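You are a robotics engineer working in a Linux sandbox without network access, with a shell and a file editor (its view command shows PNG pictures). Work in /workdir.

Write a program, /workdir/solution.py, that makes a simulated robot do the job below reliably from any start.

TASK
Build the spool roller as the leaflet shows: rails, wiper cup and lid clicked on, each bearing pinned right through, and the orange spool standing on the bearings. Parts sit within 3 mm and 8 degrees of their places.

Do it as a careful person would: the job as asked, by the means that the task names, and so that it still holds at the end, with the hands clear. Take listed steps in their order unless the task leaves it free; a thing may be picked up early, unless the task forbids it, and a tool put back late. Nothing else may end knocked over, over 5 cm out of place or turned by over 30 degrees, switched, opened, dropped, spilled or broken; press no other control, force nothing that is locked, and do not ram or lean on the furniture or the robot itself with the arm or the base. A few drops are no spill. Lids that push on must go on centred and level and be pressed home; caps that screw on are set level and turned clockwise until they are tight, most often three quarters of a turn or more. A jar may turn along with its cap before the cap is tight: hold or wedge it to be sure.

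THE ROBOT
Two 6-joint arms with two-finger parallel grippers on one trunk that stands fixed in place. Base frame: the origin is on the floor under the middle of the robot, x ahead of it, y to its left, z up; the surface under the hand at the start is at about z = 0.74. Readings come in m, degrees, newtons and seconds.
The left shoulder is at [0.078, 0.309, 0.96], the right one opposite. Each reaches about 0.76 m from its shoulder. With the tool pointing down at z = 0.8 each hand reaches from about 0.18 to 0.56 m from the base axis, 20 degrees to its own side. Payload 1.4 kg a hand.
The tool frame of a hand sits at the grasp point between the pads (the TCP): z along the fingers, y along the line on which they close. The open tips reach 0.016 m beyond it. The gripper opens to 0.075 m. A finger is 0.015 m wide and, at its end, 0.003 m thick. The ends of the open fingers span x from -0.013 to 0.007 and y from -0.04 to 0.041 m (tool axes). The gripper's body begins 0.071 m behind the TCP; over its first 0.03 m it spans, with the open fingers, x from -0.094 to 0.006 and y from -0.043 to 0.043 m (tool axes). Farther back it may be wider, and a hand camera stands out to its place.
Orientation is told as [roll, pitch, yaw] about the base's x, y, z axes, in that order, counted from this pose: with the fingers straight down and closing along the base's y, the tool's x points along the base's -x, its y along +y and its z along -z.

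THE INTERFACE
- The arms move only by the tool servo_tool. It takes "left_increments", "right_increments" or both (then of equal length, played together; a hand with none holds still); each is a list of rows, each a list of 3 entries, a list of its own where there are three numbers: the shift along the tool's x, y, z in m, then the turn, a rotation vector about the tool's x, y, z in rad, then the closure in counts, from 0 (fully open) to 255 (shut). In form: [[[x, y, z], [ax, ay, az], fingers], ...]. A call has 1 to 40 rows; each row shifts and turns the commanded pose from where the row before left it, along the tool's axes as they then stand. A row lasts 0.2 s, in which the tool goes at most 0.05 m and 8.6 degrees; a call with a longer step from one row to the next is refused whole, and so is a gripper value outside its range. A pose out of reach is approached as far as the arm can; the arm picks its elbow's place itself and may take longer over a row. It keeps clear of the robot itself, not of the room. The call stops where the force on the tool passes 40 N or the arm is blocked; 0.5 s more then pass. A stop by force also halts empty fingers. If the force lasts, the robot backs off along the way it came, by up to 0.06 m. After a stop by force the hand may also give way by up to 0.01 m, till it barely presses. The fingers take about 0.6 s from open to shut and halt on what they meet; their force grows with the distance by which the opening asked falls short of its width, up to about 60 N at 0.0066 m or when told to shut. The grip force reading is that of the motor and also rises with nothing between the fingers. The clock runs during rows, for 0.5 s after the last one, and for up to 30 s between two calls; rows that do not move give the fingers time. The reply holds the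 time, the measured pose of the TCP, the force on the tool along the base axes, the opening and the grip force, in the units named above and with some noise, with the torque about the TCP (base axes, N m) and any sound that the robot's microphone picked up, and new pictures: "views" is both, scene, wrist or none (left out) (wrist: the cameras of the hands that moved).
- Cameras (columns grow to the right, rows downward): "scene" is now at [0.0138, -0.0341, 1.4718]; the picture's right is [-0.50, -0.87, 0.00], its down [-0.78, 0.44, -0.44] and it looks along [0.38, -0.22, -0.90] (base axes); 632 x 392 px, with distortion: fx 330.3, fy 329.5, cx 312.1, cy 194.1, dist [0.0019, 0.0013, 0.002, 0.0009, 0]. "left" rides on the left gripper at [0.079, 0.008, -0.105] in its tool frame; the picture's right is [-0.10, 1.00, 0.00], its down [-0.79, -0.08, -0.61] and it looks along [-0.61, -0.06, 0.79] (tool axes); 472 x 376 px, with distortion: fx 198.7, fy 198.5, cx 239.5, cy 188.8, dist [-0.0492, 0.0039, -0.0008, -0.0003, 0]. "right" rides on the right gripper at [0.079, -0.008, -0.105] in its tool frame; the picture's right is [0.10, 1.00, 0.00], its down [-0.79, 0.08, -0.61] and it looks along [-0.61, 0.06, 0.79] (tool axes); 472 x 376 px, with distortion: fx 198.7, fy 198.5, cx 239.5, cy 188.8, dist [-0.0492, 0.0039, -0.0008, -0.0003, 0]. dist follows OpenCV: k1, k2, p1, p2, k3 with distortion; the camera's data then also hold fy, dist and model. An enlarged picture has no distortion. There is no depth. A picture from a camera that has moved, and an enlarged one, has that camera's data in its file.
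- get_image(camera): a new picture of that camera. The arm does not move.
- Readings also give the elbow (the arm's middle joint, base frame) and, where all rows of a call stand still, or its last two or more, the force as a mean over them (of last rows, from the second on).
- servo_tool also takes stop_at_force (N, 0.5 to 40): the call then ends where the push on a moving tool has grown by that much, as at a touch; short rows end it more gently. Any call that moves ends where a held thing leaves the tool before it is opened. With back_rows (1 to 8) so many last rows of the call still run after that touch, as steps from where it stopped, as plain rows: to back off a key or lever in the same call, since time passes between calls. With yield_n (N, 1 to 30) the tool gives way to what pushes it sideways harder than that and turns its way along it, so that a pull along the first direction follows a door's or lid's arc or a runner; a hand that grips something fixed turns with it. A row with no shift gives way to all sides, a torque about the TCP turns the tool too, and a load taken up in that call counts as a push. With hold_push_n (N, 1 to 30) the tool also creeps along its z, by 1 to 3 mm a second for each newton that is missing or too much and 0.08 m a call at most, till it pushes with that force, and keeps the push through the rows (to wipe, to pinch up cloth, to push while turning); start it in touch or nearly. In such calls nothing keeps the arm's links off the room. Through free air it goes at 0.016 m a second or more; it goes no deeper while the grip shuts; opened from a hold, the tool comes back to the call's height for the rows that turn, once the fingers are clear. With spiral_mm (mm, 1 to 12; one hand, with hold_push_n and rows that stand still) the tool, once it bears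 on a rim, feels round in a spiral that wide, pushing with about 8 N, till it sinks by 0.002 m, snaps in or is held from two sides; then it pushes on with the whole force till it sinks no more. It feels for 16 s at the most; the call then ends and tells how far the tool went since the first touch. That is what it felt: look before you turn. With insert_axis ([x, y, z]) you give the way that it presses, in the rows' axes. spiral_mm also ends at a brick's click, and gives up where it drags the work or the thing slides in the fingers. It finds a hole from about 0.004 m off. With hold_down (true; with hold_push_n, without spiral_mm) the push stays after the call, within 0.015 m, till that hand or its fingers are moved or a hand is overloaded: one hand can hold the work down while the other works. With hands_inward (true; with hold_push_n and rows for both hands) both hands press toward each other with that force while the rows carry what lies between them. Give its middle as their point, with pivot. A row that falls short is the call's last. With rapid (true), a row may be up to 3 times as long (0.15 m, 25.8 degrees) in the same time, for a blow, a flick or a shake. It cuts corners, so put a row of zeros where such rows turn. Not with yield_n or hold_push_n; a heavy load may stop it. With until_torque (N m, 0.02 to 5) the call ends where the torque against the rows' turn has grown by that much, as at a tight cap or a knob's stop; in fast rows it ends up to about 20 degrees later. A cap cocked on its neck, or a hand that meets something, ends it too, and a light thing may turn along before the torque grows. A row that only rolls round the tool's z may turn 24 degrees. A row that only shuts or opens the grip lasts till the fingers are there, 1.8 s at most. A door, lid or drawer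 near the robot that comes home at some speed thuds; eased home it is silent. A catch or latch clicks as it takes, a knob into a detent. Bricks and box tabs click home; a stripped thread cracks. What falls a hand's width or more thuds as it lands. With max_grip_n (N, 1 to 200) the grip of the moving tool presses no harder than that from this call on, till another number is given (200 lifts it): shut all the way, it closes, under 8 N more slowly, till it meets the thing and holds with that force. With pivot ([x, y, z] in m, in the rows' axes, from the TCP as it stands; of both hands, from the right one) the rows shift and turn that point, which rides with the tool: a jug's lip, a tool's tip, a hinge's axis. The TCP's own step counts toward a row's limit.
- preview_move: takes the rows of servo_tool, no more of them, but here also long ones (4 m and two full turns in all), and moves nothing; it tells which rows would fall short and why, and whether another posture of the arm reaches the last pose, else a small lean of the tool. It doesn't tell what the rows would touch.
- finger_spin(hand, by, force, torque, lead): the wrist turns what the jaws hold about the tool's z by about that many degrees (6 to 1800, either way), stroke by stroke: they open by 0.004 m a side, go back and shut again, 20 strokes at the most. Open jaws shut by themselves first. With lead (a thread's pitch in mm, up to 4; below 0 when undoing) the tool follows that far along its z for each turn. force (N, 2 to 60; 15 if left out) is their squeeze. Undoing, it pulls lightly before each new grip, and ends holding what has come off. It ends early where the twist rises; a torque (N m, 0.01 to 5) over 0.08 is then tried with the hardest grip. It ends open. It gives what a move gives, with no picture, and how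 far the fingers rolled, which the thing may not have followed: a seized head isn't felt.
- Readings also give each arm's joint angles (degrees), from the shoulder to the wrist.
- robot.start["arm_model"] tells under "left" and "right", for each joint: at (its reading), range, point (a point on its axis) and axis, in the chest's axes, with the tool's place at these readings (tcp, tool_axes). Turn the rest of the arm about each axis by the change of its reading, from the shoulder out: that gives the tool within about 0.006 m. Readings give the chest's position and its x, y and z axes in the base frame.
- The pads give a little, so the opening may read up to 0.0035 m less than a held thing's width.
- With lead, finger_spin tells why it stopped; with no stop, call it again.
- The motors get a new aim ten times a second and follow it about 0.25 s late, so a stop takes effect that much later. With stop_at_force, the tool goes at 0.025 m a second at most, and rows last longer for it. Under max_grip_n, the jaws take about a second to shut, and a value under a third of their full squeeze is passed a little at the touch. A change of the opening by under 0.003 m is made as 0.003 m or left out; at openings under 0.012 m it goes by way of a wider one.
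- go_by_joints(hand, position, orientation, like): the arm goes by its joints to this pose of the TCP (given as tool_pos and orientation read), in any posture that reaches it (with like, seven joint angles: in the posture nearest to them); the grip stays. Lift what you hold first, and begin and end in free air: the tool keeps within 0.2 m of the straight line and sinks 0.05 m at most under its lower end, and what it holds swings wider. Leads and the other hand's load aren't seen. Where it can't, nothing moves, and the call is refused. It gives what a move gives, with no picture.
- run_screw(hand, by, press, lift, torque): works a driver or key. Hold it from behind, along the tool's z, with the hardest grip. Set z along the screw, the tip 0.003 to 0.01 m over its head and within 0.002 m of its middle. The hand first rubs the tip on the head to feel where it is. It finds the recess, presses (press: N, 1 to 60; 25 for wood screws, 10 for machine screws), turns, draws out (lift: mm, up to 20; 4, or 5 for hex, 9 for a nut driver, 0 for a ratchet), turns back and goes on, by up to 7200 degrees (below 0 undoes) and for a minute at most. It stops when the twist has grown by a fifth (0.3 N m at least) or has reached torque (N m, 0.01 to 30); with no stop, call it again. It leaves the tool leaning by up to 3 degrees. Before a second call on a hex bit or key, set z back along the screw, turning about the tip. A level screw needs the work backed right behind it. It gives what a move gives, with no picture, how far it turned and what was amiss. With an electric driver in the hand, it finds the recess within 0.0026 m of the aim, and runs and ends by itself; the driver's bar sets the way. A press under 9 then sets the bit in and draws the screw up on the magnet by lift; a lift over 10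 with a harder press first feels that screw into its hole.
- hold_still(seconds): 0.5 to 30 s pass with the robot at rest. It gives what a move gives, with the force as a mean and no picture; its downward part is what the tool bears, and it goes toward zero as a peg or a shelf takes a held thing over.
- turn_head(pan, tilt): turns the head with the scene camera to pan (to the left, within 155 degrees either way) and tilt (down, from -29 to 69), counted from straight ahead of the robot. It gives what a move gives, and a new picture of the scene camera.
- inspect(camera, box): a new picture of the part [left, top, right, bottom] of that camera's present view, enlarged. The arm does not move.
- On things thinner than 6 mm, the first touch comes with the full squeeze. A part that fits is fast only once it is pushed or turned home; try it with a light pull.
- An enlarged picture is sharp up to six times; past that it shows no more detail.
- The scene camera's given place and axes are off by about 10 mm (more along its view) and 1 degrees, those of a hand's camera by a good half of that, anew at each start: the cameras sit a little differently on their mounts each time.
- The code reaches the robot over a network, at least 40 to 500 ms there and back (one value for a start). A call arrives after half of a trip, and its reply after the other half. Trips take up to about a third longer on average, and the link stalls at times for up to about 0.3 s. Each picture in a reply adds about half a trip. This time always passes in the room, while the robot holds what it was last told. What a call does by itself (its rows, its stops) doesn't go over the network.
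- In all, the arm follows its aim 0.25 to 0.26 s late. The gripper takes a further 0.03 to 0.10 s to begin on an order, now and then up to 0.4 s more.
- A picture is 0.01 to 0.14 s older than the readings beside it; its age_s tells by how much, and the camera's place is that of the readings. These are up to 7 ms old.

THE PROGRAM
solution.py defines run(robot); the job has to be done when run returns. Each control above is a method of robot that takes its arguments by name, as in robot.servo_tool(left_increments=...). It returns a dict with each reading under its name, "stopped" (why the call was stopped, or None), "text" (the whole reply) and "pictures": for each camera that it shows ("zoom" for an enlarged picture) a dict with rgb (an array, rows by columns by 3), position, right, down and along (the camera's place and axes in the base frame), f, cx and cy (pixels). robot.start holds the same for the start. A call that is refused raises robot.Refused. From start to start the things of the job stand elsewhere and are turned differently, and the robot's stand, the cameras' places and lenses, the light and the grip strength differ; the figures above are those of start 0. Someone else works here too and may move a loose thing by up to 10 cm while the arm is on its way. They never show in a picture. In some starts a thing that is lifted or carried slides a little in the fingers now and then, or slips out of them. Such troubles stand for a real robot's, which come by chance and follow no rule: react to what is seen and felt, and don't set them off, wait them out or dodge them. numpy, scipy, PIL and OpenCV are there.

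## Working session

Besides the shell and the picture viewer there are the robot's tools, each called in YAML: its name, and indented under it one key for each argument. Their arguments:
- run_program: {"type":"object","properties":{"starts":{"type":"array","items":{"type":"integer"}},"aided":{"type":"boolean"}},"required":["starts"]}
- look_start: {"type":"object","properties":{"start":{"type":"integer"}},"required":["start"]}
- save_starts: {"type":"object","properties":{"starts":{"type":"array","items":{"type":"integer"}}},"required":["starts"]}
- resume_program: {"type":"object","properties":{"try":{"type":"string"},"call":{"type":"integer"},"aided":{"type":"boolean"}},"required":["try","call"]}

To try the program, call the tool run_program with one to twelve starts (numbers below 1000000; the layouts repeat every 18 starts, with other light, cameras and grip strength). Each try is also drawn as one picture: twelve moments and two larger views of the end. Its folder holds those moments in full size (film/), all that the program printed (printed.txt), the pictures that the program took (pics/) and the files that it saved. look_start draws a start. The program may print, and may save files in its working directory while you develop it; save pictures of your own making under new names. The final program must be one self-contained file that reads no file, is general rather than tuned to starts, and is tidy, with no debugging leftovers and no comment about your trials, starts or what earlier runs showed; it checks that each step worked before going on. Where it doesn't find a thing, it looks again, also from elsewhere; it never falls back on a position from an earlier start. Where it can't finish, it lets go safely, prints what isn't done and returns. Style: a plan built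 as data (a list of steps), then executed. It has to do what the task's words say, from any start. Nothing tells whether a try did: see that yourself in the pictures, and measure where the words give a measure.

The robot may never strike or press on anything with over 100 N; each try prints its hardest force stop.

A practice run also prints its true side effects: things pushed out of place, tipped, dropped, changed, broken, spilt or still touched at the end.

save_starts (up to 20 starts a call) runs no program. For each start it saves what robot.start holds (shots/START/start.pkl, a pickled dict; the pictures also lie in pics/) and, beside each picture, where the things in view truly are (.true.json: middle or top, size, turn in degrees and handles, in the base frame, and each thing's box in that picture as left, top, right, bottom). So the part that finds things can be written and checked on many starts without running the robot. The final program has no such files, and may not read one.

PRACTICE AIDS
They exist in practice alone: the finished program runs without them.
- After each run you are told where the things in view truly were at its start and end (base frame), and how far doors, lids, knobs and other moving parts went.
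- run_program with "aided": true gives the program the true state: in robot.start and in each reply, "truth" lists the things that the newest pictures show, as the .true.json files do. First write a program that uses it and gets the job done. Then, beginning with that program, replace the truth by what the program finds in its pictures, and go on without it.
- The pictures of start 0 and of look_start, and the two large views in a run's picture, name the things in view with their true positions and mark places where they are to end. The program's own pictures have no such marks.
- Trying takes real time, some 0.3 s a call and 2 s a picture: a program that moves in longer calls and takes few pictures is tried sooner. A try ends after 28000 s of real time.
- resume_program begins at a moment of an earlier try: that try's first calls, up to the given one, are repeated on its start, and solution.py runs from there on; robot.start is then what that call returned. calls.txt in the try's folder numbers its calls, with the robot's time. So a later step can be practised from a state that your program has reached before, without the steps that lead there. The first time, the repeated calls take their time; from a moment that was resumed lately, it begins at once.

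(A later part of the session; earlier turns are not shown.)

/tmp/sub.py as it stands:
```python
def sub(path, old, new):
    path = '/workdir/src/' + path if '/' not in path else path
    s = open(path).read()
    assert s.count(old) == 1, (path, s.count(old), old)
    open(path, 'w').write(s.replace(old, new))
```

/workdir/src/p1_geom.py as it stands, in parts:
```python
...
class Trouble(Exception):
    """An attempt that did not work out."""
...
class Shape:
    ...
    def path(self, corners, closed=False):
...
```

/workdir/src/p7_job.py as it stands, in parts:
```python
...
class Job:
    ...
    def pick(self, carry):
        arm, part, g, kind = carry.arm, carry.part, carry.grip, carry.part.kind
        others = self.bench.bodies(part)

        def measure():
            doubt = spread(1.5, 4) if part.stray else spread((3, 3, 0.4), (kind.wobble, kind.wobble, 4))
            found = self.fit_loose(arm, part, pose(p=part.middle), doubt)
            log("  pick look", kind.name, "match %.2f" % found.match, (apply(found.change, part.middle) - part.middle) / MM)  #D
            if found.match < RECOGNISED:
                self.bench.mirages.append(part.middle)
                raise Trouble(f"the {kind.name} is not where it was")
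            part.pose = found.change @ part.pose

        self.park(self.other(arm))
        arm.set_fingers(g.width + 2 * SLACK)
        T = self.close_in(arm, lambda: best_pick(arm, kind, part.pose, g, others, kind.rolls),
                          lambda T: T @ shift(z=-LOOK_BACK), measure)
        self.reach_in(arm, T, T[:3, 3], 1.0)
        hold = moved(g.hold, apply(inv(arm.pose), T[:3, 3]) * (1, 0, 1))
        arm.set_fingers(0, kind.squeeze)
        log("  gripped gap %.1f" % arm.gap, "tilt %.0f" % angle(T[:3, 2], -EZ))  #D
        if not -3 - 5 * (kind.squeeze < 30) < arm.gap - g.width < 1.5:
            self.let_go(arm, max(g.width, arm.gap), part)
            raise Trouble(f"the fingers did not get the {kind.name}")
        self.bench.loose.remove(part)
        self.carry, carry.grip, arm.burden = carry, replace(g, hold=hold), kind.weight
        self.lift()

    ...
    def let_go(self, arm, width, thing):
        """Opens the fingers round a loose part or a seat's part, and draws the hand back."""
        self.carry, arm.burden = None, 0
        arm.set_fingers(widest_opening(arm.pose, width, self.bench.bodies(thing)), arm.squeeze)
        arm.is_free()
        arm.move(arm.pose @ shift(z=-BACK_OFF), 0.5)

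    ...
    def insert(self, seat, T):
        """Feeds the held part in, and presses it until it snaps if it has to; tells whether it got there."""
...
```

```bash
cd /workdir && sed -n '618,660p;733,782p' runs/041_start356/log.txt | cut -c1-190; cat src/dbg.py
```

```text
  found pin [490.41 272.07 758.99] 0.74 z [ 0.01 -1.   -0.  ]
   mat 406 inl 0.97 sd [0.11 0.13 0.07] d [2.82 2.88 4.21]
  head view 41
   fit match 0.25 n 155 surprise 0.6 [ 0.63 -1.7   0.    0.    0.    1.29]
     bearing [561.89 -83.6  755.  ] stamp 0.50 match 0.25 expl 0.85
   mat 466 inl 0.98 sd [0.1  0.12 0.07] d [-4.15 -1.65  4.45]
  head view 42
   fit match 0.26 n 155 surprise 0.2 [-0.2  -0.27 -0.   -0.    0.    2.35]
     bearing [559.98 -83.39 755.  ] stamp 0.46 match 0.26 expl 0.73
   way rise (0, 0) spare 10.0 37
  view 43 left near right bearing t 424.9 call 276
   mat 175 inl 0.96 sd [0.1  0.14 0.14] d [-0.36 -0.71 -1.44]
   learn left local [-0.11 -0.42  0.51 -0.11  0.01  0.09]
   way rise (0, 0) spare 10.0 17
  view 44 left near right bearing t 429.4 call 278
   mat 206 inl 0.97 sd [0.12 0.08 0.07] d [-0.34  0.02  0.8 ]
   learn left local [-0.24 -0.51 -0.5  -0.04 -0.11  0.01]
   fit match 0.26 n 28 surprise 0.1 [ 0.46 -0.02  0.    0.    0.   -0.99]
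     bearing [ 375.36 -314.99  755.  ] stamp 0.49 match 0.26 expl 0.78
   fit match 0.24 n 12 surprise 0.0 [ 0.05  0.27 -0.   -0.    0.    0.  ]
     bearing [ 373.7  -344.16  744.5 ] stamp 0.57 match 0.24 expl 0.00
   way rise (0, 0) spare 10.0 17
  view 45 left near right bearing t 434.1 call 280
   mat 237 inl 0.95 sd [0.11 0.1  0.09] d [ 0.02  0.28 -0.08]
   learn left local [-0.1  -0.53 -0.35  0.14 -0.07  0.02]
   way rise (0, 0) spare 10.0 13
  view 46 left near right bearing t 437.8 call 282
   mat 183 inl 0.96 sd [0.15 0.12 0.1 ] d [0.01 0.18 0.53]
   learn left local [-0.28 -0.41 -0.92  0.21 -0.13 -0.01]
   fit match 0.42 n 115 surprise 1.4 [-1.02 -2.81  0.    0.   -0.    0.13]
     bearing [348.65 204.16 755.  ] stamp 0.71 match 0.42 expl 0.75
  found bearing [348.65 204.16 755.  ] 0.58 z [1. 0. 0.]
   way rise (0, 0) spare 10.0 21
   route [np.int32(0), np.int32(1), 3] 2
  plan left cost 0.5 [348.65 204.16 755.  ] stop None
   way rise (0, 0) spare 10.0 30
  view 47 left near right bearing t 451.7 call 286
   mat 130 inl 0.94 sd [0.1  0.09 0.06] d [ 0.09  0.32 -1.25]
   learn left local [-0.02  0.25  0.24 -0.   -0.08 -0.27]
   fit match 0.37 n 174 surprise 7.4 [-7.65  1.76  0.01  0.01  1.43 -1.93]
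   colour 1.00
  pick look bearing match 0.37 [-7.65  1.76  0.01]
TROUBLE near right bearing the bearing is not where it was
  found pin [490.36 272.08 758.99] 0.73 z [ 0.01 -1.   -0.  ]
   mat 389 inl 0.97 sd [0.11 0.13 0.07] d [2.77 2.9  4.2 ]
  head view 49
   fit match 0.21 n 154 surprise 0.4 [0.56 1.39 0.   0.   0.   0.07]
     bearing [562.06 -80.07 755.  ] stamp 0.49 match 0.21 expl 0.80
   mat 470 inl 0.97 sd [0.1  0.12 0.07] d [-3.95 -1.42  4.65]
  head view 50
   fit match 0.24 n 155 surprise 0.1 [-0.2   0.42 -0.   -0.    0.    1.82]
     bearing [560.34 -83.35 755.  ] stamp 0.47 match 0.24 expl 0.73
   way rise (0, 0) spare 10.0 37
  view 51 left near right bearing t 490.2 call 329
   mat 163 inl 0.95 sd [0.11 0.14 0.15] d [ 0.01 -0.49 -0.07]
   learn left local [-0.08 -0.17  0.48 -0.18  0.01  0.04]
   way rise (0, 0) spare 10.0 17
  view 52 left near right bearing t 494.7 call 331
   mat 207 inl 0.96 sd [0.12 0.08 0.07] d [-0.65  0.05  0.72]
   learn left local [ 0.11 -0.54 -0.5  -0.07 -0.09  0.02]
   fit match 0.29 n 30 surprise 0.0 [ 0.22  0.14 -0.   -0.    0.   -0.76]
     bearing [ 376.45 -322.93  755.  ] stamp 0.50 match 0.29 expl 0.68
   fit match 0.22 n 15 surprise 0.0 [ 0.35  0.36 -0.   -0.    0.    0.  ]
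     bearing [ 372.85 -344.69  744.5 ] stamp 0.59 match 0.22 expl 0.00
   way rise (0, 0) spare 10.0 17
  view 53 left near right bearing t 499.4 call 333
   mat 244 inl 0.95 sd [0.11 0.1  0.09] d [0.35 0.63 0.16]
   learn left local [-0.02 -0.31 -0.54  0.16 -0.05  0.05]
   way rise (0, 0) spare 10.0 13
  view 54 left near right bearing t 503.1 call 335
   mat 186 inl 0.96 sd [0.15 0.12 0.09] d [ 0.08 -0.38  0.43]
   learn left local [-0.31 -0.57 -0.93  0.18 -0.08 -0.02]
   fit match 0.36 n 77 surprise 0.1 [-0.31  0.81 -0.   -0.    0.    0.66]
     bearing [343.93 213.83 755.  ] stamp 0.70 match 0.36 expl 0.87
  found bearing [343.93 213.83 755.  ] 0.57 z [ 0.16  0.99 -0.  ]
   way rise (0, 0) spare 10.0 21
   route [np.int32(0), np.int32(1), 3] 2
  plan left cost 0.2 [343.93 213.83 755.  ] stop None
   way rise (0, 0) spare 10.0 24
  view 55 left near right bearing t 515.7 call 339
   mat 132 inl 0.97 sd [0.06 0.07 0.04] d [ 0.5   0.73 -0.53]
   learn left local [-0.46  0.34 -0.25  0.18  0.   -0.1 ]
   fit match 0.79 n 211 surprise 11.3 [ 1.04 -1.74  0.   -5.97  0.69  9.01]
   colour 1.00
  pick look bearing match 0.79 [ 1.04 -1.74  0.  ]
   settle [ 0.69 -0.13  0.84]
   settle [ 0.18  0.19 -0.06]
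   settle [0.23 1.94 0.12]
   settle [-0.46  0.11 -0.28]
  gripped gap 0.0 tilt 6
TROUBLE near right bearing the fingers did not get the bearing
== near right bearing t 524.4 call 346
   way rise (0, 0) spare 9.7 22
import pickle, os, time
np.set_printoptions(precision=2, suppress=True, linewidth=200)
DBG = dict(out=None, n=0, views=[], moves=[], calls=0, tag='', t=0, fits=0, truth=None, strains=[])
def log(*a):
    if DBG['out'] is None: DBG['out'] = open('log.txt', 'w')
    print(*a, file=DBG['out'], flush=True)
def log_reply(arm, reply):
    DBG['t'] = reply['time_s']; DBG['last'] = {k: v for k, v in reply.items() if k != 'pictures'}
    DBG['moves'].append((arm.side, arm.aim.copy(), arm.q.copy(), reply[arm.side + '_ft_force'], arm.gap, DBG['tag']))
    extra = [l for l in reply['text'].split('\n') if l and not l.startswith(('left_', 'right_', 'left joints', 'right joints', 'chest', 'head', 'time_s', 'truth', 'stops so far'))]
    if extra or reply['stopped']: log('   !!', reply['time_s'], reply['stopped'], extra)
def keep_view(view, arm, reply):
    DBG['n'] += 1; view.n = DBG['n']; DBG['fits'] = 0
    if reply.get('truth'): DBG['truth'] = reply['truth']
    os.makedirs('v', exist_ok=True)
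    side = getattr(arm, 'side', 'head')
    pickle.dump(dict(picture=reply['pictures']['zoom'], T=view.T.copy(), side=side, tag=DBG['tag'], tool=getattr(arm, 'pose', None), gap=getattr(arm, 'gap', None), truth=reply.get('truth')), open('v/%03d.pkl' % view.n, 'wb'))
    log('  view', view.n, side, DBG['tag'], 't', DBG['t'], 'call', DBG['calls'])
def overlay(view, bodies, others, im=None, colour=(0, 0, 255)):
    im = view.rgb[..., ::-1].copy() if im is None else im
    for a in view.pixels(visible_edges(view, bodies, others, 5)[0]): cv2.circle(im, tuple(np.round(a * 16).astype(int)), 8, colour, -1, cv2.LINE_AA, 4)
    return im
SHAPES = {}
def shape_id(s):
    if id(s) not in SHAPES:
        SHAPES[id(s)] = (len(SHAPES), s); pickle.dump(s.__dict__, open('v/shape%d.pkl' % SHAPES[id(s)][0], 'wb'))
    return SHAPES[id(s)][0]
def show_fit(view, bodies, others, frame, best, doubt):
    log('   fit match %.2f n %d surprise %.1f' % (best.match, best.count, best.surprise), untwist(inv(frame) @ best.change @ frame) / spread(1, 1))
    if not hasattr(view, 'n'): return
    view.drawn = overlay(view, [(s, best.change @ T) for s, T in bodies], others, getattr(view, 'drawn', None), [(0, 0, 255), (255, 0, 255), (0, 255, 255)][DBG['fits'] % 3])
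    pickle.dump(dict(T=view.T, bodies=[(shape_id(s), T) for s, T in bodies], others=[(shape_id(s), T) for s, T in others], frame=frame, doubt=doubt, change=best.change, match=best.match), open('v/%03d_fit%d.pkl' % (view.n, DBG['fits']), 'wb'))
    DBG['fits'] += 1
    cv2.imwrite('v/%03d.png' % view.n, view.drawn)
def save_view(view): cv2.imwrite('v/%03d.png' % view.n, getattr(view, 'drawn', view.rgb[..., ::-1]))
class Counted:
    def __init__(s, robot): s.robot = robot; s.start = robot.start; s.Refused = robot.Refused
    def __getattr__(s, name):
        if name in ('robot',) or name.startswith('__'): raise AttributeError(name)
        f = getattr(s.robot, name)
        def call(**kw):
            DBG['calls'] += 1
            return f(**kw)
        return call
    def __getstate__(s): return {}
def checkpoint(job, name):
    DBG['tag'] = name; log('==', name, 't', DBG['t'], 'call', DBG['calls'])
def keep_head(view):
    DBG['n'] += 1; os.makedirs('v', exist_ok=True); cv2.imwrite('v/%03d_head.png' % DBG['n'], view.rgb[..., ::-1]); log('  head view', DBG['n'])
```

```bash
cd /workdir && grep -nE "DROP |TROUBLE|stray look|seated\?|  plan|found lid|TRUTH|pick look" runs/041_start368/log.txt | tail -60 | cut -c1-200
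```

```text
730:  seated? far right pin match 0.77 [  0.15 -10.58   0.71]
745:  seated? far right pin match 0.83 [ 0.32 -0.2   0.11]
749:  plan left cost 4.4 [485.11 212.52 759.  ] stop [300.53  37.99 747.95]
757:  pick look pin match 0.88 [ 0.02  0.54 -0.  ]
783:  plan right cost 0.6 [303.91  42.21 747.09] stop None
791:  pick look pin match 0.88 [ 2.22 -0.9   0.04]
846:  seated? near right pin match 0.88 [ 0.27 -7.16  0.38]
860:  seated? near right pin match 0.86 [ 0.03 -0.43  0.07]
863:  plan right cost 0.2 [258.23  40.06 754.  ] stop None
870:  pick look cup match 0.70 [ 0.02 -0.25  0.02]
917:DROP wiper cup mouth from [-70.55  -0.11  39.84] t 752.4
1017:  seated? wiper cup match 0.70 [-0.12 -0.52  0.69]
1020:  plan left cost 0.1 [355.87 339.53 752.49] stop None
1028:  pick look plug match 0.82 [ 0.15 -0.12 -0.  ]
1079:  seated? felt plug match 0.72 [-0.22 -0.64  0.26]
1082:  plan right cost 0.1 [ 251.74 -119.28  752.  ] stop None
1090:  pick look lid match 0.81 [ 0.01 -0.62  0.08]
1095:DROP wiper lid lift from [-169.84 -113.14   40.15] t 923.5
1097:TROUBLE wiper lid the lid has left the fingers
1102:TRUTH green wiper lid [-189.14 -150.47   12.04] yaw -149.0 tilt 180
1115:  found lid [ 219.24 -155.98  752.  ] 0.71 z [ 0. -0. -1.]
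1119:  plan left cost 21.2 [ 219.24 -155.98  752.  ] stop [282.66  72.99 758.87]
1126:  pick look lid match 0.74 [-0.02  0.12 -0.  ]
1153:TRUTH green wiper lid [-132.13   74.39   15.04] yaw 11.0 tilt 90
1164:  found lid [274.5   73.67 754.75] 0.69 z [-0.2   0.98  0.  ]
1168:  plan left cost 15.4 [274.5   73.67 754.75] stop [286.78  73.3  754.75]
1175:  pick look lid match 0.77 [ 0.23 -0.34 -0.04]
1201:  plan right cost 10.0 [284.35  62.57 754.75] stop [ 287.39 -138.52  743.32]
1209:  pick look lid match 0.71 [ 3.12 -0.51  0.03]
1235:TRUTH green wiper lid [-120.11 -135.64   12.04] yaw 109.0 tilt 161
1248:  found lid [ 283.44 -140.36  751.99] 0.63 z [ 0.  0. -1.]
1252:  plan left cost 20.6 [ 283.44 -140.36  751.99] stop [286.73  72.99 758.87]
1259:  pick look lid match 0.37 [ 2.25 -1.48  0.06]
1260:TROUBLE wiper lid the lid is not where it was
1265:TRUTH green wiper lid [-120.1  -135.64   12.04] yaw 109.0 tilt 161
1308:  found lid [ 285.47 -138.08  754.75] 0.72 z [-0.98  0.19  0.  ]
1313:  plan right cost 14.6 [ 285.47 -138.08  754.75] stop [286.78 -66.7  754.75]
1320:  pick look lid match 0.34 [-2.08 -1.69 -0.  ]
1321:TROUBLE wiper lid the lid is not where it was
1326:TRUTH green wiper lid [-120.05 -135.59   12.04] yaw 109.0 tilt 161
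1410:  seated? wiper lid match 0.00 [ 0.11 -1.07  0.57]
1418:  seated? wiper lid match 0.00 [-0.42 -0.55 -0.27]
1426:  seated? wiper lid match 0.00 [-0.5  -0.06  0.04]
1430:TRUTH green wiper lid [-120.34 -135.53   12.04] yaw 109.0 tilt 161
1485:  stray look lid score 0.68 match 0.88 [-133.12 -133.77   14.38] [ 0.33  0.05 -0.94]
1492:  stray look lid score 0.33 match 0.74 [-133.86 -133.5    16.9 ] [-0.33 -0.05  0.94]
1496:  plan left cost 18.2 [ 287.22 -141.24  754.34] stop [282.61  73.3  754.75]
1504:  pick look lid match 0.84 [ 0.86  1.24 -0.76]
1527:TROUBLE wiper lid the hand has no room
1532:TRUTH green wiper lid [-143.34  452.47  208.04] yaw 84.0 tilt 133
1552:  plan left cost 19.5 [ 287.59 -139.3   753.58] stop [282.61  73.3  754.75]
1559:  pick look lid match 0.78 [ 6.71  2.76 -0.14]
1563:  plan left cost 20.9 [ 294.3  -136.54  753.44] stop [282.66  72.99 758.87]
1570:  pick look lid match 0.79 [-0.   -0.44 -0.53]
1597:TRUTH green wiper lid [-122.11   77.38   15.04] yaw 14.0 tilt 90
1608:  found lid [285.65  71.72 754.75] 0.69 z [ 0.24 -0.97  0.  ]
1612:  plan right cost 10.4 [285.65  71.72 754.75] stop [ 287.39 -138.52  743.32]
1619:  pick look lid match 0.84 [0.1  0.29 0.01]
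1644:TRUTH green wiper lid [-122.12 -134.61   12.04] yaw -117.0 tilt 0
1725:TROUBLE wiper lid no lid is to be seen
```

```bash
cd /workdir && python3 mont.py /tmp/m356.png 2 1.5 runs/041_start356/v/054.png runs/041_start356/v/055.png && sed -n 1,200p src/p4_parts.py
```

```text
# ---------------------------------------------------------------- parts, grips and seats

@dataclass
class Grip:
    hold: np.ndarray        # the part's pose in the tool's frame
    width: float            # mm
    cost: float = 0.0
    for_fitting: bool = True


def grip(anchor, closing, approach, pad, width, **more):
    """The grip that puts a point of the part (mm) between the pads at pad (the tool's x and z, mm)."""
    R = np.c_[np.cross(closing, approach), closing, approach]
    return Grip(shift(pad[0], 0, pad[1]) @ inv(pose(R, np.array(anchor) * MM)), width, **more)


def from_above(lean):
    return spin(-np.radians(lean) * EY) @ -EZ


def all_round(anchor, closing, pad, width, step=15):
    """Grips from every side, for taking a part out of a tight spot or turning it over."""
    return [grip(anchor, closing, spin(np.radians(a) * closing) @ np.cross(closing, EX), pad, width,
                 cost=1.0, for_fitting=False) for a in range(0, 360, step)]


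@dataclass
class Rest:
    """A way for a part to lie on the bench."""
    turned: np.ndarray
    yaws: range
    lift: float = 0         # mm that a holder keeps it off the table
    holder: Shape = None
    steady: bool = True     # whether the part may be set down like this
    lit_above: float = -1   # mm over the table from where it shows its colour


@dataclass(eq=False)
class Kind:
    name: str
    colour: str
    shape: Shape
    symmetries: np.ndarray
    rests: list
    grips: list
    squeeze: float = 200
    weight: float = 0       # newtons, if that is enough to matter
    mirrors: bool = False   # it reflects its surroundings, so that its outline between the fingers can't be trusted
    wobble: float = 0.4     # degrees by which it may lean where it rests
    rights: float = 20      # degrees of lean from which it surely falls back onto its face
    rolls: tuple = (0,)     # degrees by which the fingers may meet it askew, and set it straight as they shut

    def __post_init__(self):
        self.grips = [g for g in self.grips if hand_shape(round(g.width) + 16, True).distance(
            apply(g.hold, self.shape.skin)) > 6 * MM]

    @property
    def centre(self):
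        return (self.shape.skin.min(0) + self.shape.skin.max(0)) / 2

    @property
    def size(self):
        return np.ptp(self.shape.skin, axis=0).max()

    def resting(self, rest, lean=0):
        """The part's pose when it rests over the origin of the table's plane."""
        T = turn(EY, lean) @ rest.turned @ pose(p=-self.centre)
        return moved(T, (rest.lift * MM - apply(T, self.shape.skin)[:, 2].min()) * EZ)


UPRIGHT, ON_EDGE, LYING, UPSIDE_DOWN = np.eye(4), turn(EX, 90), turn(EY, 90), turn(EX, 180)
ANY_WAY, HALF_ROUND, ALL_ROUND = range(1), range(0, 180, 10), range(0, 360, 10)
ROUND = turn(EZ, np.arange(0, 360, 5))
ROUND_BOTH_WAYS = np.concatenate([ROUND, UPSIDE_DOWN @ ROUND])
LEANS = range(0, 50, 5)
CUP_RESTS = [Rest(UPRIGHT, ANY_WAY), Rest(LYING, ALL_ROUND), Rest(UPSIDE_DOWN, ANY_WAY, steady=False)]

BASE = Kind("base", "pale", base_shape(), UPRIGHT[None], [Rest(UPRIGHT, ALL_ROUND)], [])
RAIL = Kind(
    "rail", "blue", rail_shape(), turn(EZ, [0, 180]),
    [Rest(UPRIGHT, HALF_ROUND), Rest(ON_EDGE, ALL_ROUND), Rest(LYING, ALL_ROUND),
     Rest(UPSIDE_DOWN, HALF_ROUND, steady=False)],
    [*(grip((x, 0, 20), EY, from_above(a), (-2, 6), 20.5, cost=abs(x) / 20) for a in LEANS for x in (0, -12)),
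     *(g for x in (-40, 0, 40) for g in all_round((x, 0, 18), EY, (-2, 7), 20.5)),
     *(g for closing in (EZ, -EZ) for g in all_round((25, 0, 17.75), closing, (-1, 10), 35.5))],
    rolls=(0, -7, 7, -14, 14))
BEARING = Kind(
    "bearing", "pale", bearing_shape(), ROUND_BOTH_WAYS,
    [Rest(ON_EDGE, HALF_ROUND, 3, Shape().box((-32, 32), (-14, 14), (0, 12)), lit_above=27),
     Rest(LYING, HALF_ROUND, lit_above=24), Rest(UPRIGHT, ANY_WAY)],
    [grip((0, 0, 0), EZ, EX, (1.5, 14.5), 9),
     *(grip((0, 0, 0), EY, from_above(a), (x, 14), 30, cost=1.0, for_fitting=False)
       for a, x in ((45, 3.5), (55, 3.5), (35, 3.5), (-35, -4.5), (0, 0))),
     grip((0, 0, 0), EY, EX, (0, 12), 30, cost=1.0, for_fitting=False)],
    mirrors=True, wobble=2.5, rights=7)
PIN = Kind(
    "pin", "pale", pin_shape(), ROUND,
    [Rest(ON_EDGE, ALL_ROUND, 11, Shape().box((-24, 24), (-17, 14), (0, 4)).box((-8, 8), (-11, -6), (0, 19))),
     Rest(turn(EY, 99), ALL_ROUND), Rest(UPRIGHT, ANY_WAY, steady=False)],
    [*(grip((0, 0, -8.5), EY, from_above(90 + a), (-0.5, 10.5), 16, cost=abs(a - 15) / 20)
       for a in (5, 10, 12, 15, 20)),
     *all_round((0, 0, -5), EY, (0, 11.5), 16), *all_round((0, 0, 9), EY, (0, 11.5), 9.6, 30)],
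    rights=40)
CUP = Kind("cup", "green", cup_shape(), ROUND, CUP_RESTS,
           [*(grip((0, 0, 13), EY, from_above(a), (0, 8), 29.5) for a in LEANS),
            *all_round((0, 0, 13), EY, (0, 8), 29.5)])
PLUG = Kind("plug", "yellow", plug_shape(), ROUND_BOTH_WAYS, [Rest(UPRIGHT, ANY_WAY), Rest(LYING, HALF_ROUND)],
            [*(grip((0, 0, 7), EY, from_above(a), (1, 11), 18.9) for a in LEANS),
             *all_round((0, 0, 0), EY, (0, 12), 18.9)], squeeze=12)
LID = Kind("lid", "green", lid_shape(), ROUND, CUP_RESTS,
           [*(grip((0, 0, 12), EY, from_above(a), (0, 8), 29.5) for a in LEANS),
            *all_round((0, 0, 10), EY, (0, 10), 29.5)], rights=13)
SPOOL = Kind(
    "spool", "orange", spool_shape(), ROUND_BOTH_WAYS,
    [Rest(ON_EDGE, HALF_ROUND, 6, Shape().box((-53, 53), (-28, 28), (0, 26))), Rest(ON_EDGE, HALF_ROUND, steady=False)],
    [grip((0, 0, 0), EZ, EX, (-3, 50), 44)], weight=2.5)
KINDS = [BASE, RAIL, SPOOL, CUP, LID, PLUG, PIN, BEARING]


@dataclass(eq=False)
class Part:
    kind: Kind
    pose: np.ndarray
    stray: bool = False     # it has fallen onto or against something, and may lie anyhow

    @property
    def body(self):
        return self.kind.shape, self.pose

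    @property
    def middle(self):
        return apply(self.pose, self.kind.centre)


@dataclass(eq=False)
class Seat:
    """A step of the plan: where a part belongs, in the base plate's frame, and how it gets there."""
    name: str
    kind: Kind
    pose: np.ndarray
    way_in: np.ndarray
    travel: float           # mm from the first touch to the seat
    let_go: float = 0       # mm short of the seat where the fingers may leave it
    slack: float = 1.2      # mm more that they may leave it short if it sticks
    clicks: bool = False    # it is pressed until it snaps
    pinched: bool = False   # it is started by hand, and then pinched home between the fingertips
    play: float = 2.5       # mm that a picture may show it off the seat
    lead: float = 0         # mm of the travel that come before the tight fit
    keyed: bool = False     # a square socket underneath has to meet a square peg

    @property
    def symmetries(self):
        return turn(EZ, range(0, 360, 90)) if self.keyed else self.kind.symmetries

    @property
    def side(self):
        return np.sign(self.pose[1, 3])

    def stand_off(self, frame):
        """The way from the seat to where the part waits while the hand looks."""
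        return (12 * EZ - frame[:3, :3] @ self.way_in * (self.travel + 8)) * MM


DECK, RAIL_WIDTH, PIN_HEAD = 11.7, 20.5, 12
AXLE = DECK + 27
SIDES = {"left": 1, "right": -1}
CORNERS = [(f"{end} {side}", x, y) for side, y in SIDES.items() for end, x in (("far", 65), ("near", -19))]

PLAN = [
    *(Seat(f"{side} rail", RAIL, shift(23, 20.5 * y, DECK), -EZ, 9, clicks=True) for side, y in SIDES.items()),
    *(Seat(f"{name} bearing", BEARING, shift(x, 20.5 * y, AXLE - 0.7) @ ON_EDGE, -EZ, 24.2, let_go=15, play=4)
      for name, x, y in CORNERS),
    *(Seat(f"{name} pin", PIN, shift(x, 30.75 * y, AXLE) @ turn(EX, 90 * y), -y * EY, 23,
           let_go=9, pinched=True, play=1.5) for name, x, y in CORNERS),
    Seat("wiper cup", CUP, shift(-71, 0, DECK), -EZ, 9, clicks=True, keyed=True),
    Seat("felt plug", PLUG, shift(-71, 0, DECK + 25), -EZ, 17, let_go=4, slack=5, play=6),
    Seat("wiper lid", LID, shift(-71, 0, DECK + 22), -EZ, 16, clicks=True, lead=10),
    Seat("spool", SPOOL, shift(23, 0, AXLE + 72.6) @ ON_EDGE, -EZ, 15, slack=6, play=2),
]
```

View /tmp/m356.png

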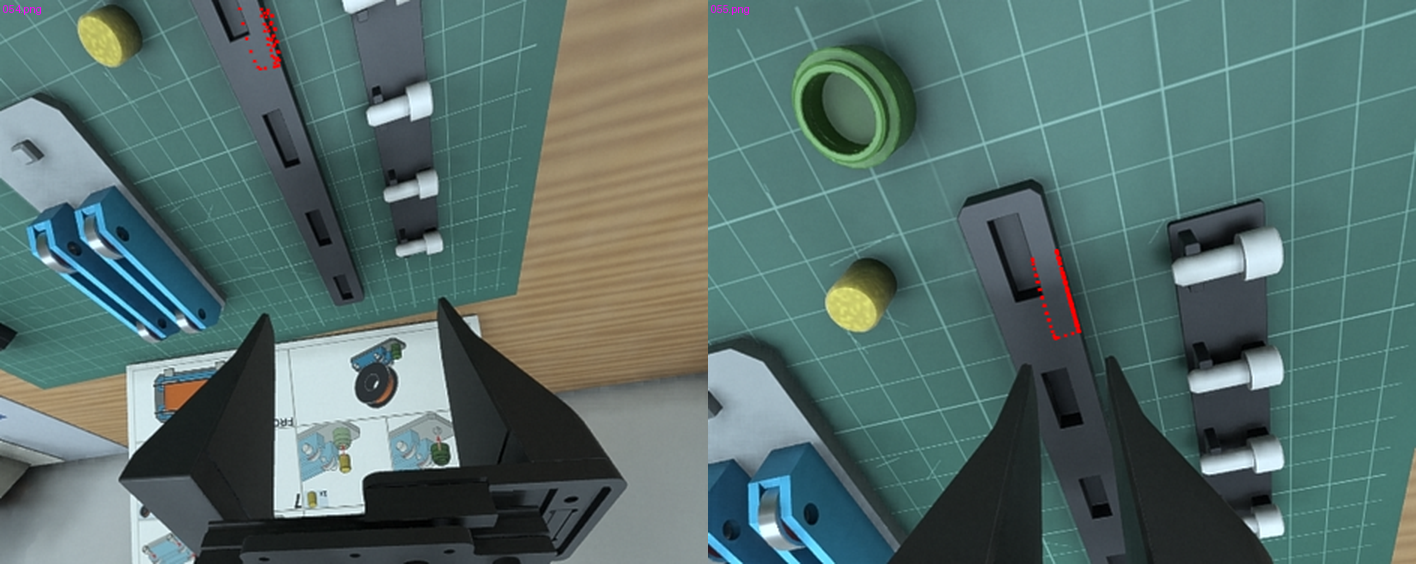

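```bash
cd /workdir && cat /tmp/sub.py && python3 - <<'EOF'
import sys; sys.path.insert(0,'/tmp')
from sub import sub
sub('src/p7_job.py', '''            self.let_go(arm, max(g.width, arm.gap), part)
            raise Trouble(f"the fingers did not get the {kind.name}")
        self.bench.loose.remove(part)
''', '''            if arm.gap < g.width / 2:
                self.bench.mirages.append(part.middle)
            self.let_go(arm, max(g.width, arm.gap), part)
            raise Trouble(f"the fingers did not get the {kind.name}")
        self.bench.loose.remove(part)
        self.bench.mirages = []
''')
EOF
cat src/p1_geom.py
```

```text
def sub(path, old, new):
    path = '/workdir/src/' + path if '/' not in path else path
    s = open(path).read()
    assert s.count(old) == 1, (path, s.count(old), old)
    open(path, 'w').write(s.replace(old, new))
"""Builds the spool roller of the leaflet.

The head camera finds the parts, the ruled mat calibrates the arms, and edge models of the parts
are fitted to the hand cameras' pictures before every grip and every fit. PLAN lists the steps.
Lengths are in metres, except where shapes and offsets are written down, which is in millimetres.
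"""
from contextlib import suppress
from copy import copy
from dataclasses import dataclass, replace
from functools import cached_property, lru_cache
from itertools import product

import cv2
import numpy as np
from scipy import ndimage
from scipy.sparse.csgraph import dijkstra
from scipy.spatial import ConvexHull, KDTree
from scipy.spatial.transform import Rotation

MM = 0.001
TABLE = 0.74
EX, EY, EZ = np.eye(3)


class Trouble(Exception):
    """An attempt that did not work out."""


class Cramped(Trouble):
    """A hand has less room than was planned."""


# ---------------------------------------------------------------- poses

def unit(v):
    v = np.asarray(v, float)
    return v / np.maximum(np.linalg.norm(v, axis=-1, keepdims=True), 1e-12)


def pose(R=np.eye(3), p=(0, 0, 0)):
    R, p = np.asarray(R, float), np.asarray(p, float)
    T = np.zeros(np.broadcast_shapes(R.shape[:-2], p.shape[:-1]) + (4, 4))
    T[..., :3, :3], T[..., :3, 3], T[..., 3, 3] = R, p, 1
    return T


def spin(vector):
    """Rotation matrices of rotation vectors."""
    vector = np.asarray(vector, float)
    return Rotation.from_rotvec(vector.reshape(-1, 3)).as_matrix().reshape(vector.shape + (3,))


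def turn(axis, degrees):
    return pose(spin(np.radians(degrees)[..., None] * np.asarray(axis)))


def shift(x=0, y=0, z=0):
    return pose(p=np.array([x, y, z]) * MM)


def moved(T, offset):
    return pose(p=offset) @ T


def twist(x):
    """The pose of six numbers: a shift and a rotation vector."""
    return pose(spin(x[..., 3:]), x[..., :3])


def untwist(T):
    turns = Rotation.from_matrix(T[..., :3, :3].reshape(-1, 3, 3)).as_rotvec()
    return np.concatenate([T[..., :3, 3], turns.reshape(T.shape[:-2] + (3,))], -1)


def inv(T):
    return np.linalg.inv(T)


def apply(T, points):
    return np.asarray(points) @ np.swapaxes(T[..., :3, :3], -1, -2) + T[..., None, :3, 3].reshape(
        T.shape[:-2] + (1,) * (np.ndim(points) > 1) + (3,))


def angle(a, b):
    return np.degrees(np.arccos(np.clip((unit(a) * unit(b)).sum(-1), -1, 1)))


def is_near(A, B, millimetres, degrees):
    return np.abs(untwist(inv(A) @ B) / spread(millimetres, degrees)).max() < 1


def spread(millimetres, degrees):
    """Standard deviations of a pose, along and about three axes."""
    return np.r_[np.ones(3) * millimetres * MM, np.radians(np.ones(3) * degrees)]


# ---------------------------------------------------------------- shapes

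def circle(centre, axis, radius, count):
    u = unit(np.cross(axis, EX if abs(axis[0]) < 0.7 else EY))
    t = np.linspace(0, 2 * np.pi, count, endpoint=False)[:, None]
    return np.asarray(centre) + radius * (np.cos(t) * u + np.sin(t) * np.cross(axis, u))


class Shape:
    """Edges to look for in pictures, and convex solids that hide things and can be bumped into."""

    def __init__(self):
        self.points, self.tangents, self.skin = np.zeros((3, 0, 3))
        self.tubes, self.solids, self.hulls = [], [], []

    def path(self, corners, closed=False):
        corners = np.array(corners, float)
        for a, b in list(zip(corners, np.roll(corners, -1, 0)))[:None if closed else -1]:
            count = max(1, round(np.linalg.norm(b - a) / 0.7))
            t = (np.arange(count)[:, None] + 0.5) / count
            self.points = np.vstack([self.points, (a + t * (b - a)) * MM])
            self.tangents = np.vstack([self.tangents, np.tile(unit(b - a), (count, 1))])
        return self

    def ring(self, centre, axis, radius):
        points = circle(centre, axis, radius, round(9 * radius))
        self.points = np.vstack([self.points, points * MM])
        self.tangents = np.vstack([self.tangents, unit(np.cross(axis, points - centre))])
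        return self

    def solid(self, corners, spacing=6):
        corners = np.array(corners, float) * MM
        hull = ConvexHull(corners)
        self.solids.append(hull.equations[np.unique(hull.equations.round(6), axis=0, return_index=True)[1]])
        self.hulls.append(corners[hull.vertices])
        skin = [corners[hull.vertices]]
        for face in corners[hull.simplices]:
            n = int(np.ptp(face, axis=0).max() / (0.7 * spacing * MM)) + 1
            skin.append(np.array([(i, j, n - i - j) for i in range(n + 1) for j in range(n + 1 - i)]) @ face / n)
        skin = np.vstack(skin)
        sparse = np.unique(np.round(skin / (spacing * MM)), axis=0, return_index=True)[1]
        self.skin = np.vstack([self.skin, skin[np.union1d(sparse, np.arange(len(hull.vertices)))]])
        return self

    def box(self, xs, ys, zs, spacing=6):
        return self.solid(list(product(xs, ys, zs)), spacing)

    def prism(self, outline, offset):
        a = np.array(outline, float)
        self.path(a, True).path(a + offset, True)
        for corner in a:
            self.path([corner, corner + offset])
        return self.solid([*a, *(a + offset)])

    def lathe(self, profile, rings=(), origin=(0, 0, 0)):
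        """A convex body turned about z from (height, radius) pairs; rings tells which of them show."""
        centres = [np.add(origin, h * EZ) for h, _ in profile]
        radii = [r for _, r in profile]
        for k in range(len(profile) - 1):
            self.tubes.append((centres[k] * MM, centres[k + 1] * MM, radii[k] * MM, radii[k + 1] * MM))
        for k in rings:
            self.ring(centres[k], EZ, radii[k])
        return self.solid(np.vstack([circle(c, EZ, r, 24) for c, r in zip(centres, radii)]))

    def edges(self, eye):
        """Points and tangents of all edges, with the outlines of round bodies as seen from the eye."""
        points, tangents = [self.points], [self.tangents]
        for a, b, r0, r1 in self.tubes:
            out = (eye - a) * (1, 1, 0)
            facing = (r0 + (r1 - r0) * (eye - a)[2] / (b - a)[2]) / max(np.linalg.norm(out), 1e-9)
            count = max(1, round(abs(b - a)[2] / (0.7 * MM)))
            t = (np.arange(count)[:, None] + 0.5) / count
            for side in (-1, 1) if abs(facing) < 1 else ():
                n = facing * unit(out) + side * np.sqrt(1 - facing ** 2) * np.cross(EZ, unit(out))
                line = b - a + (r1 - r0) * n
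                points.append(a + r0 * n + t * line)
                tangents.append(np.tile(unit(line), (count, 1)))
        return np.vstack(points), np.vstack(tangents)

    def hides(self, points, eye, grow):
        hidden = np.zeros(len(points), bool)
        for planes in self.solids:
            height = points @ planes[:, :3].T + planes[:, 3] - grow
            rate = (eye - points) @ planes[:, :3].T
            t = -height / np.where(np.abs(rate) < 1e-12, 1e-12, rate)
            hidden |= (np.where(rate < 0, t, 0).max(1, initial=0) < np.where(rate >= 0, t, 1).min(1, initial=1))
        return hidden

    def distance(self, points):
        """The least distance of the points from the solids, if under 30 mm; below zero inside."""
        least = 30 * MM
        for planes, hull in zip(self.solids, self.hulls):
            near = points[((points > hull.min(0) - least) & (points < hull.max(0) + least)).all(1)] \
                if least > 0 else points[((points > hull.min(0)) & (points < hull.max(0))).all(1)]
            if len(near):
                least = min(least, (near @ planes[:, :3].T + planes[:, 3]).max(1).min())
        return least


def base_shape():
    s = Shape().prism([(91, 27, 0), (82, 36, 0), (-82, 36, 0), (-91, 27, 0),
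                       (-91, -27, 0), (-82, -36, 0), (82, -36, 0), (91, -27, 0)], (0, 0, 11.7))
    for x, y in product((8, 38), (-20.5, 20.5)):
        s.lathe([(0, 4), (7, 4), (9, 2.75)], (0, 2), (x, y, 11.7))
    square = np.array([(1, 1, 0), (-1, 1, 0), (-1, -1, 0), (1, -1, 0)])
    foot, top = 5 * square + (-71, 0, 11.7), 3.5 * square + (-71, 0, 20.7)
    return s.prism(foot, (0, 0, 7)).path(top, True).solid([*(foot + (0, 0, 7)), *top])


def rail_shape():
    s = Shape()

    def outline(y):
        return [(-62, y, 0), (-62, y, 22), (-51, y, 35.5), (51, y, 35.5), (62, y, 22), (62, y, 0)]

    for side in (-1, 1):
        outer, inner = side * 10.25, side * 5.15
        s.path(outline(outer), True).path(outline(inner)[1:5]).solid(outline(outer) + outline(inner))
        for end in (-1, 1):
            s.path([(end * 51, inner, 35.5), (end * 51, outer, 35.5)])
            s.ring((end * 42, outer, 27), EY, 5).ring((end * 42, inner, 27), EY, 5)
        s.path([(side * 62, -10.25, 0), (side * 62, 10.25, 0)])
        s.path([(side * 62, -10.25, 22), (side * 62, 10.25, 22)])
        s.path([(side * 57.6, -5.15, 22), (side * 57.6, 5.15, 22)])
        s.box((side * 57.6, side * 62), (-10.25, 10.25), (0, 22))
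    return s.box((-26.3, 26.3), (-10.25, 10.25), (0, 21)).box((-62, 62), (-10.25, 10.25), (0, 11.3))


def bearing_shape():
    s = Shape().lathe([(-4.5, 15), (4.5, 15)], (0, 1))
    for z, radius in product((-4.5, 4.5), (5.1, 7.5, 12.7)):
        s.ring((0, 0, z), EZ, radius)
    return s


def pin_shape():
    return Shape().lathe([(-12, 7), (-11, 8), (0, 8)], (0, 2)).lathe([(0, 4.8), (20.5, 4.8), (23, 3.2)], (1, 2))


def cup_shape():
    s = Shape().lathe([(0, 14.75), (21.5, 14.75)], (0, 1)).lathe([(21.5, 12.05), (27, 12.05), (28, 11.25)], (0, 1, 2))
    return s.ring((0, 0, 28), EZ, 10)


def socket_shape():
    """The underside of the cup."""
    square = [(x * 5.15, y * 5.15, 0) for x, y in ((1, 1), (-1, 1), (-1, -1), (1, -1))]
    return Shape().path(square, True)


def plug_shape():
    return Shape().lathe([(-12.5, 9.2), (12.5, 9.2)], (0, 1))


def lid_shape():
    return Shape().lathe([(0, 14.75), (20, 14.75)], (0, 1)).lathe([(20, 3), (24, 3)], (1,)).ring((0, 0, 0), EZ, 12.3)


def spool_shape():
    s = Shape().lathe([(-19, 52.5), (19, 52.5)], (0, 1))
    for side in (-1, 1):
        s.lathe([(side * 19, 70), (side * 22, 70)], (0, 1))
        s.ring((0, 0, side * 22), EZ, 62).ring((0, 0, side * 22), EZ, 28.5)
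    return s


def leaflet_shape():
    return Shape().prism([(0, -210, 0), (0, 210, 0), (148.5, 210, 257), (148.5, -210, 257)], (3, 0, 0))


def on_both_fingers(gap, *corners):
    return [[(x, side * (y + gap / 2), z) for x, y, z in corners] for side in (-1, 1)]


def finger_outline(gap):
    """The edges of the fingers that the hand's camera sees, in the tool's frame."""
    s = Shape()
    for line in (((6, -0.1, 15.2), (-7.3, -0.1, 15.2), (-44.9, 1.8, -28)), ((6, 3, 14.5), (6, 6.1, -3)),
                 ((6, 7.85, -12), (6, 15.4, -30)), ((6, 0.9, 15.5), (6, 2, 15.5))):
        for corners in on_both_fingers(gap, *line):
            s.path(corners)
    return s


@lru_cache(None)
def hand_shape(gap, whole=False):
    """The fingers at an opening in mm and the gripper's plate, in the tool's frame; the whole hand
    has its motors and its camera too."""
    s = Shape().box((-94, 8), (-44, 44), (-100, -68), 14)
    knee = ((6.5, 0, -10), (6.5, 7.5, -10), (-29.5, 0, -10), (-29.5, 4, -10))
    for corners in on_both_fingers(gap, (6.3, 0, 15.5), (6.3, 3, 15.5), (-7.3, 0, 15.5), (-7.3, 2.5, 15.5), *knee):
        s.solid(corners, 2.5)
    for corners in on_both_fingers(gap, *knee, (9, 0, -65), (9, 30, -65), (-78, 0, -65), (-78, 28, -65)):
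        s.solid(corners, 7)
    heel = ((-94, 0, -48), (-94, 27, -48), (-55, 0, -38), (-55, 18, -38))
    for corners in on_both_fingers(gap, *heel, *product((-94, 8), (0, 29), (-78, -65))):
        s.solid(corners, 10)
    if whole:
        s.box((-91, -10), (-30, 30), (-260, -100), 22).box((-140, -40), (-40, 40), (-240, -170), 30)
        s.box((-10, 80), (-14, 14), (-134, -120), 18).box((75, 110), (-22, 22), (-140, -103), 14)
    return s
```

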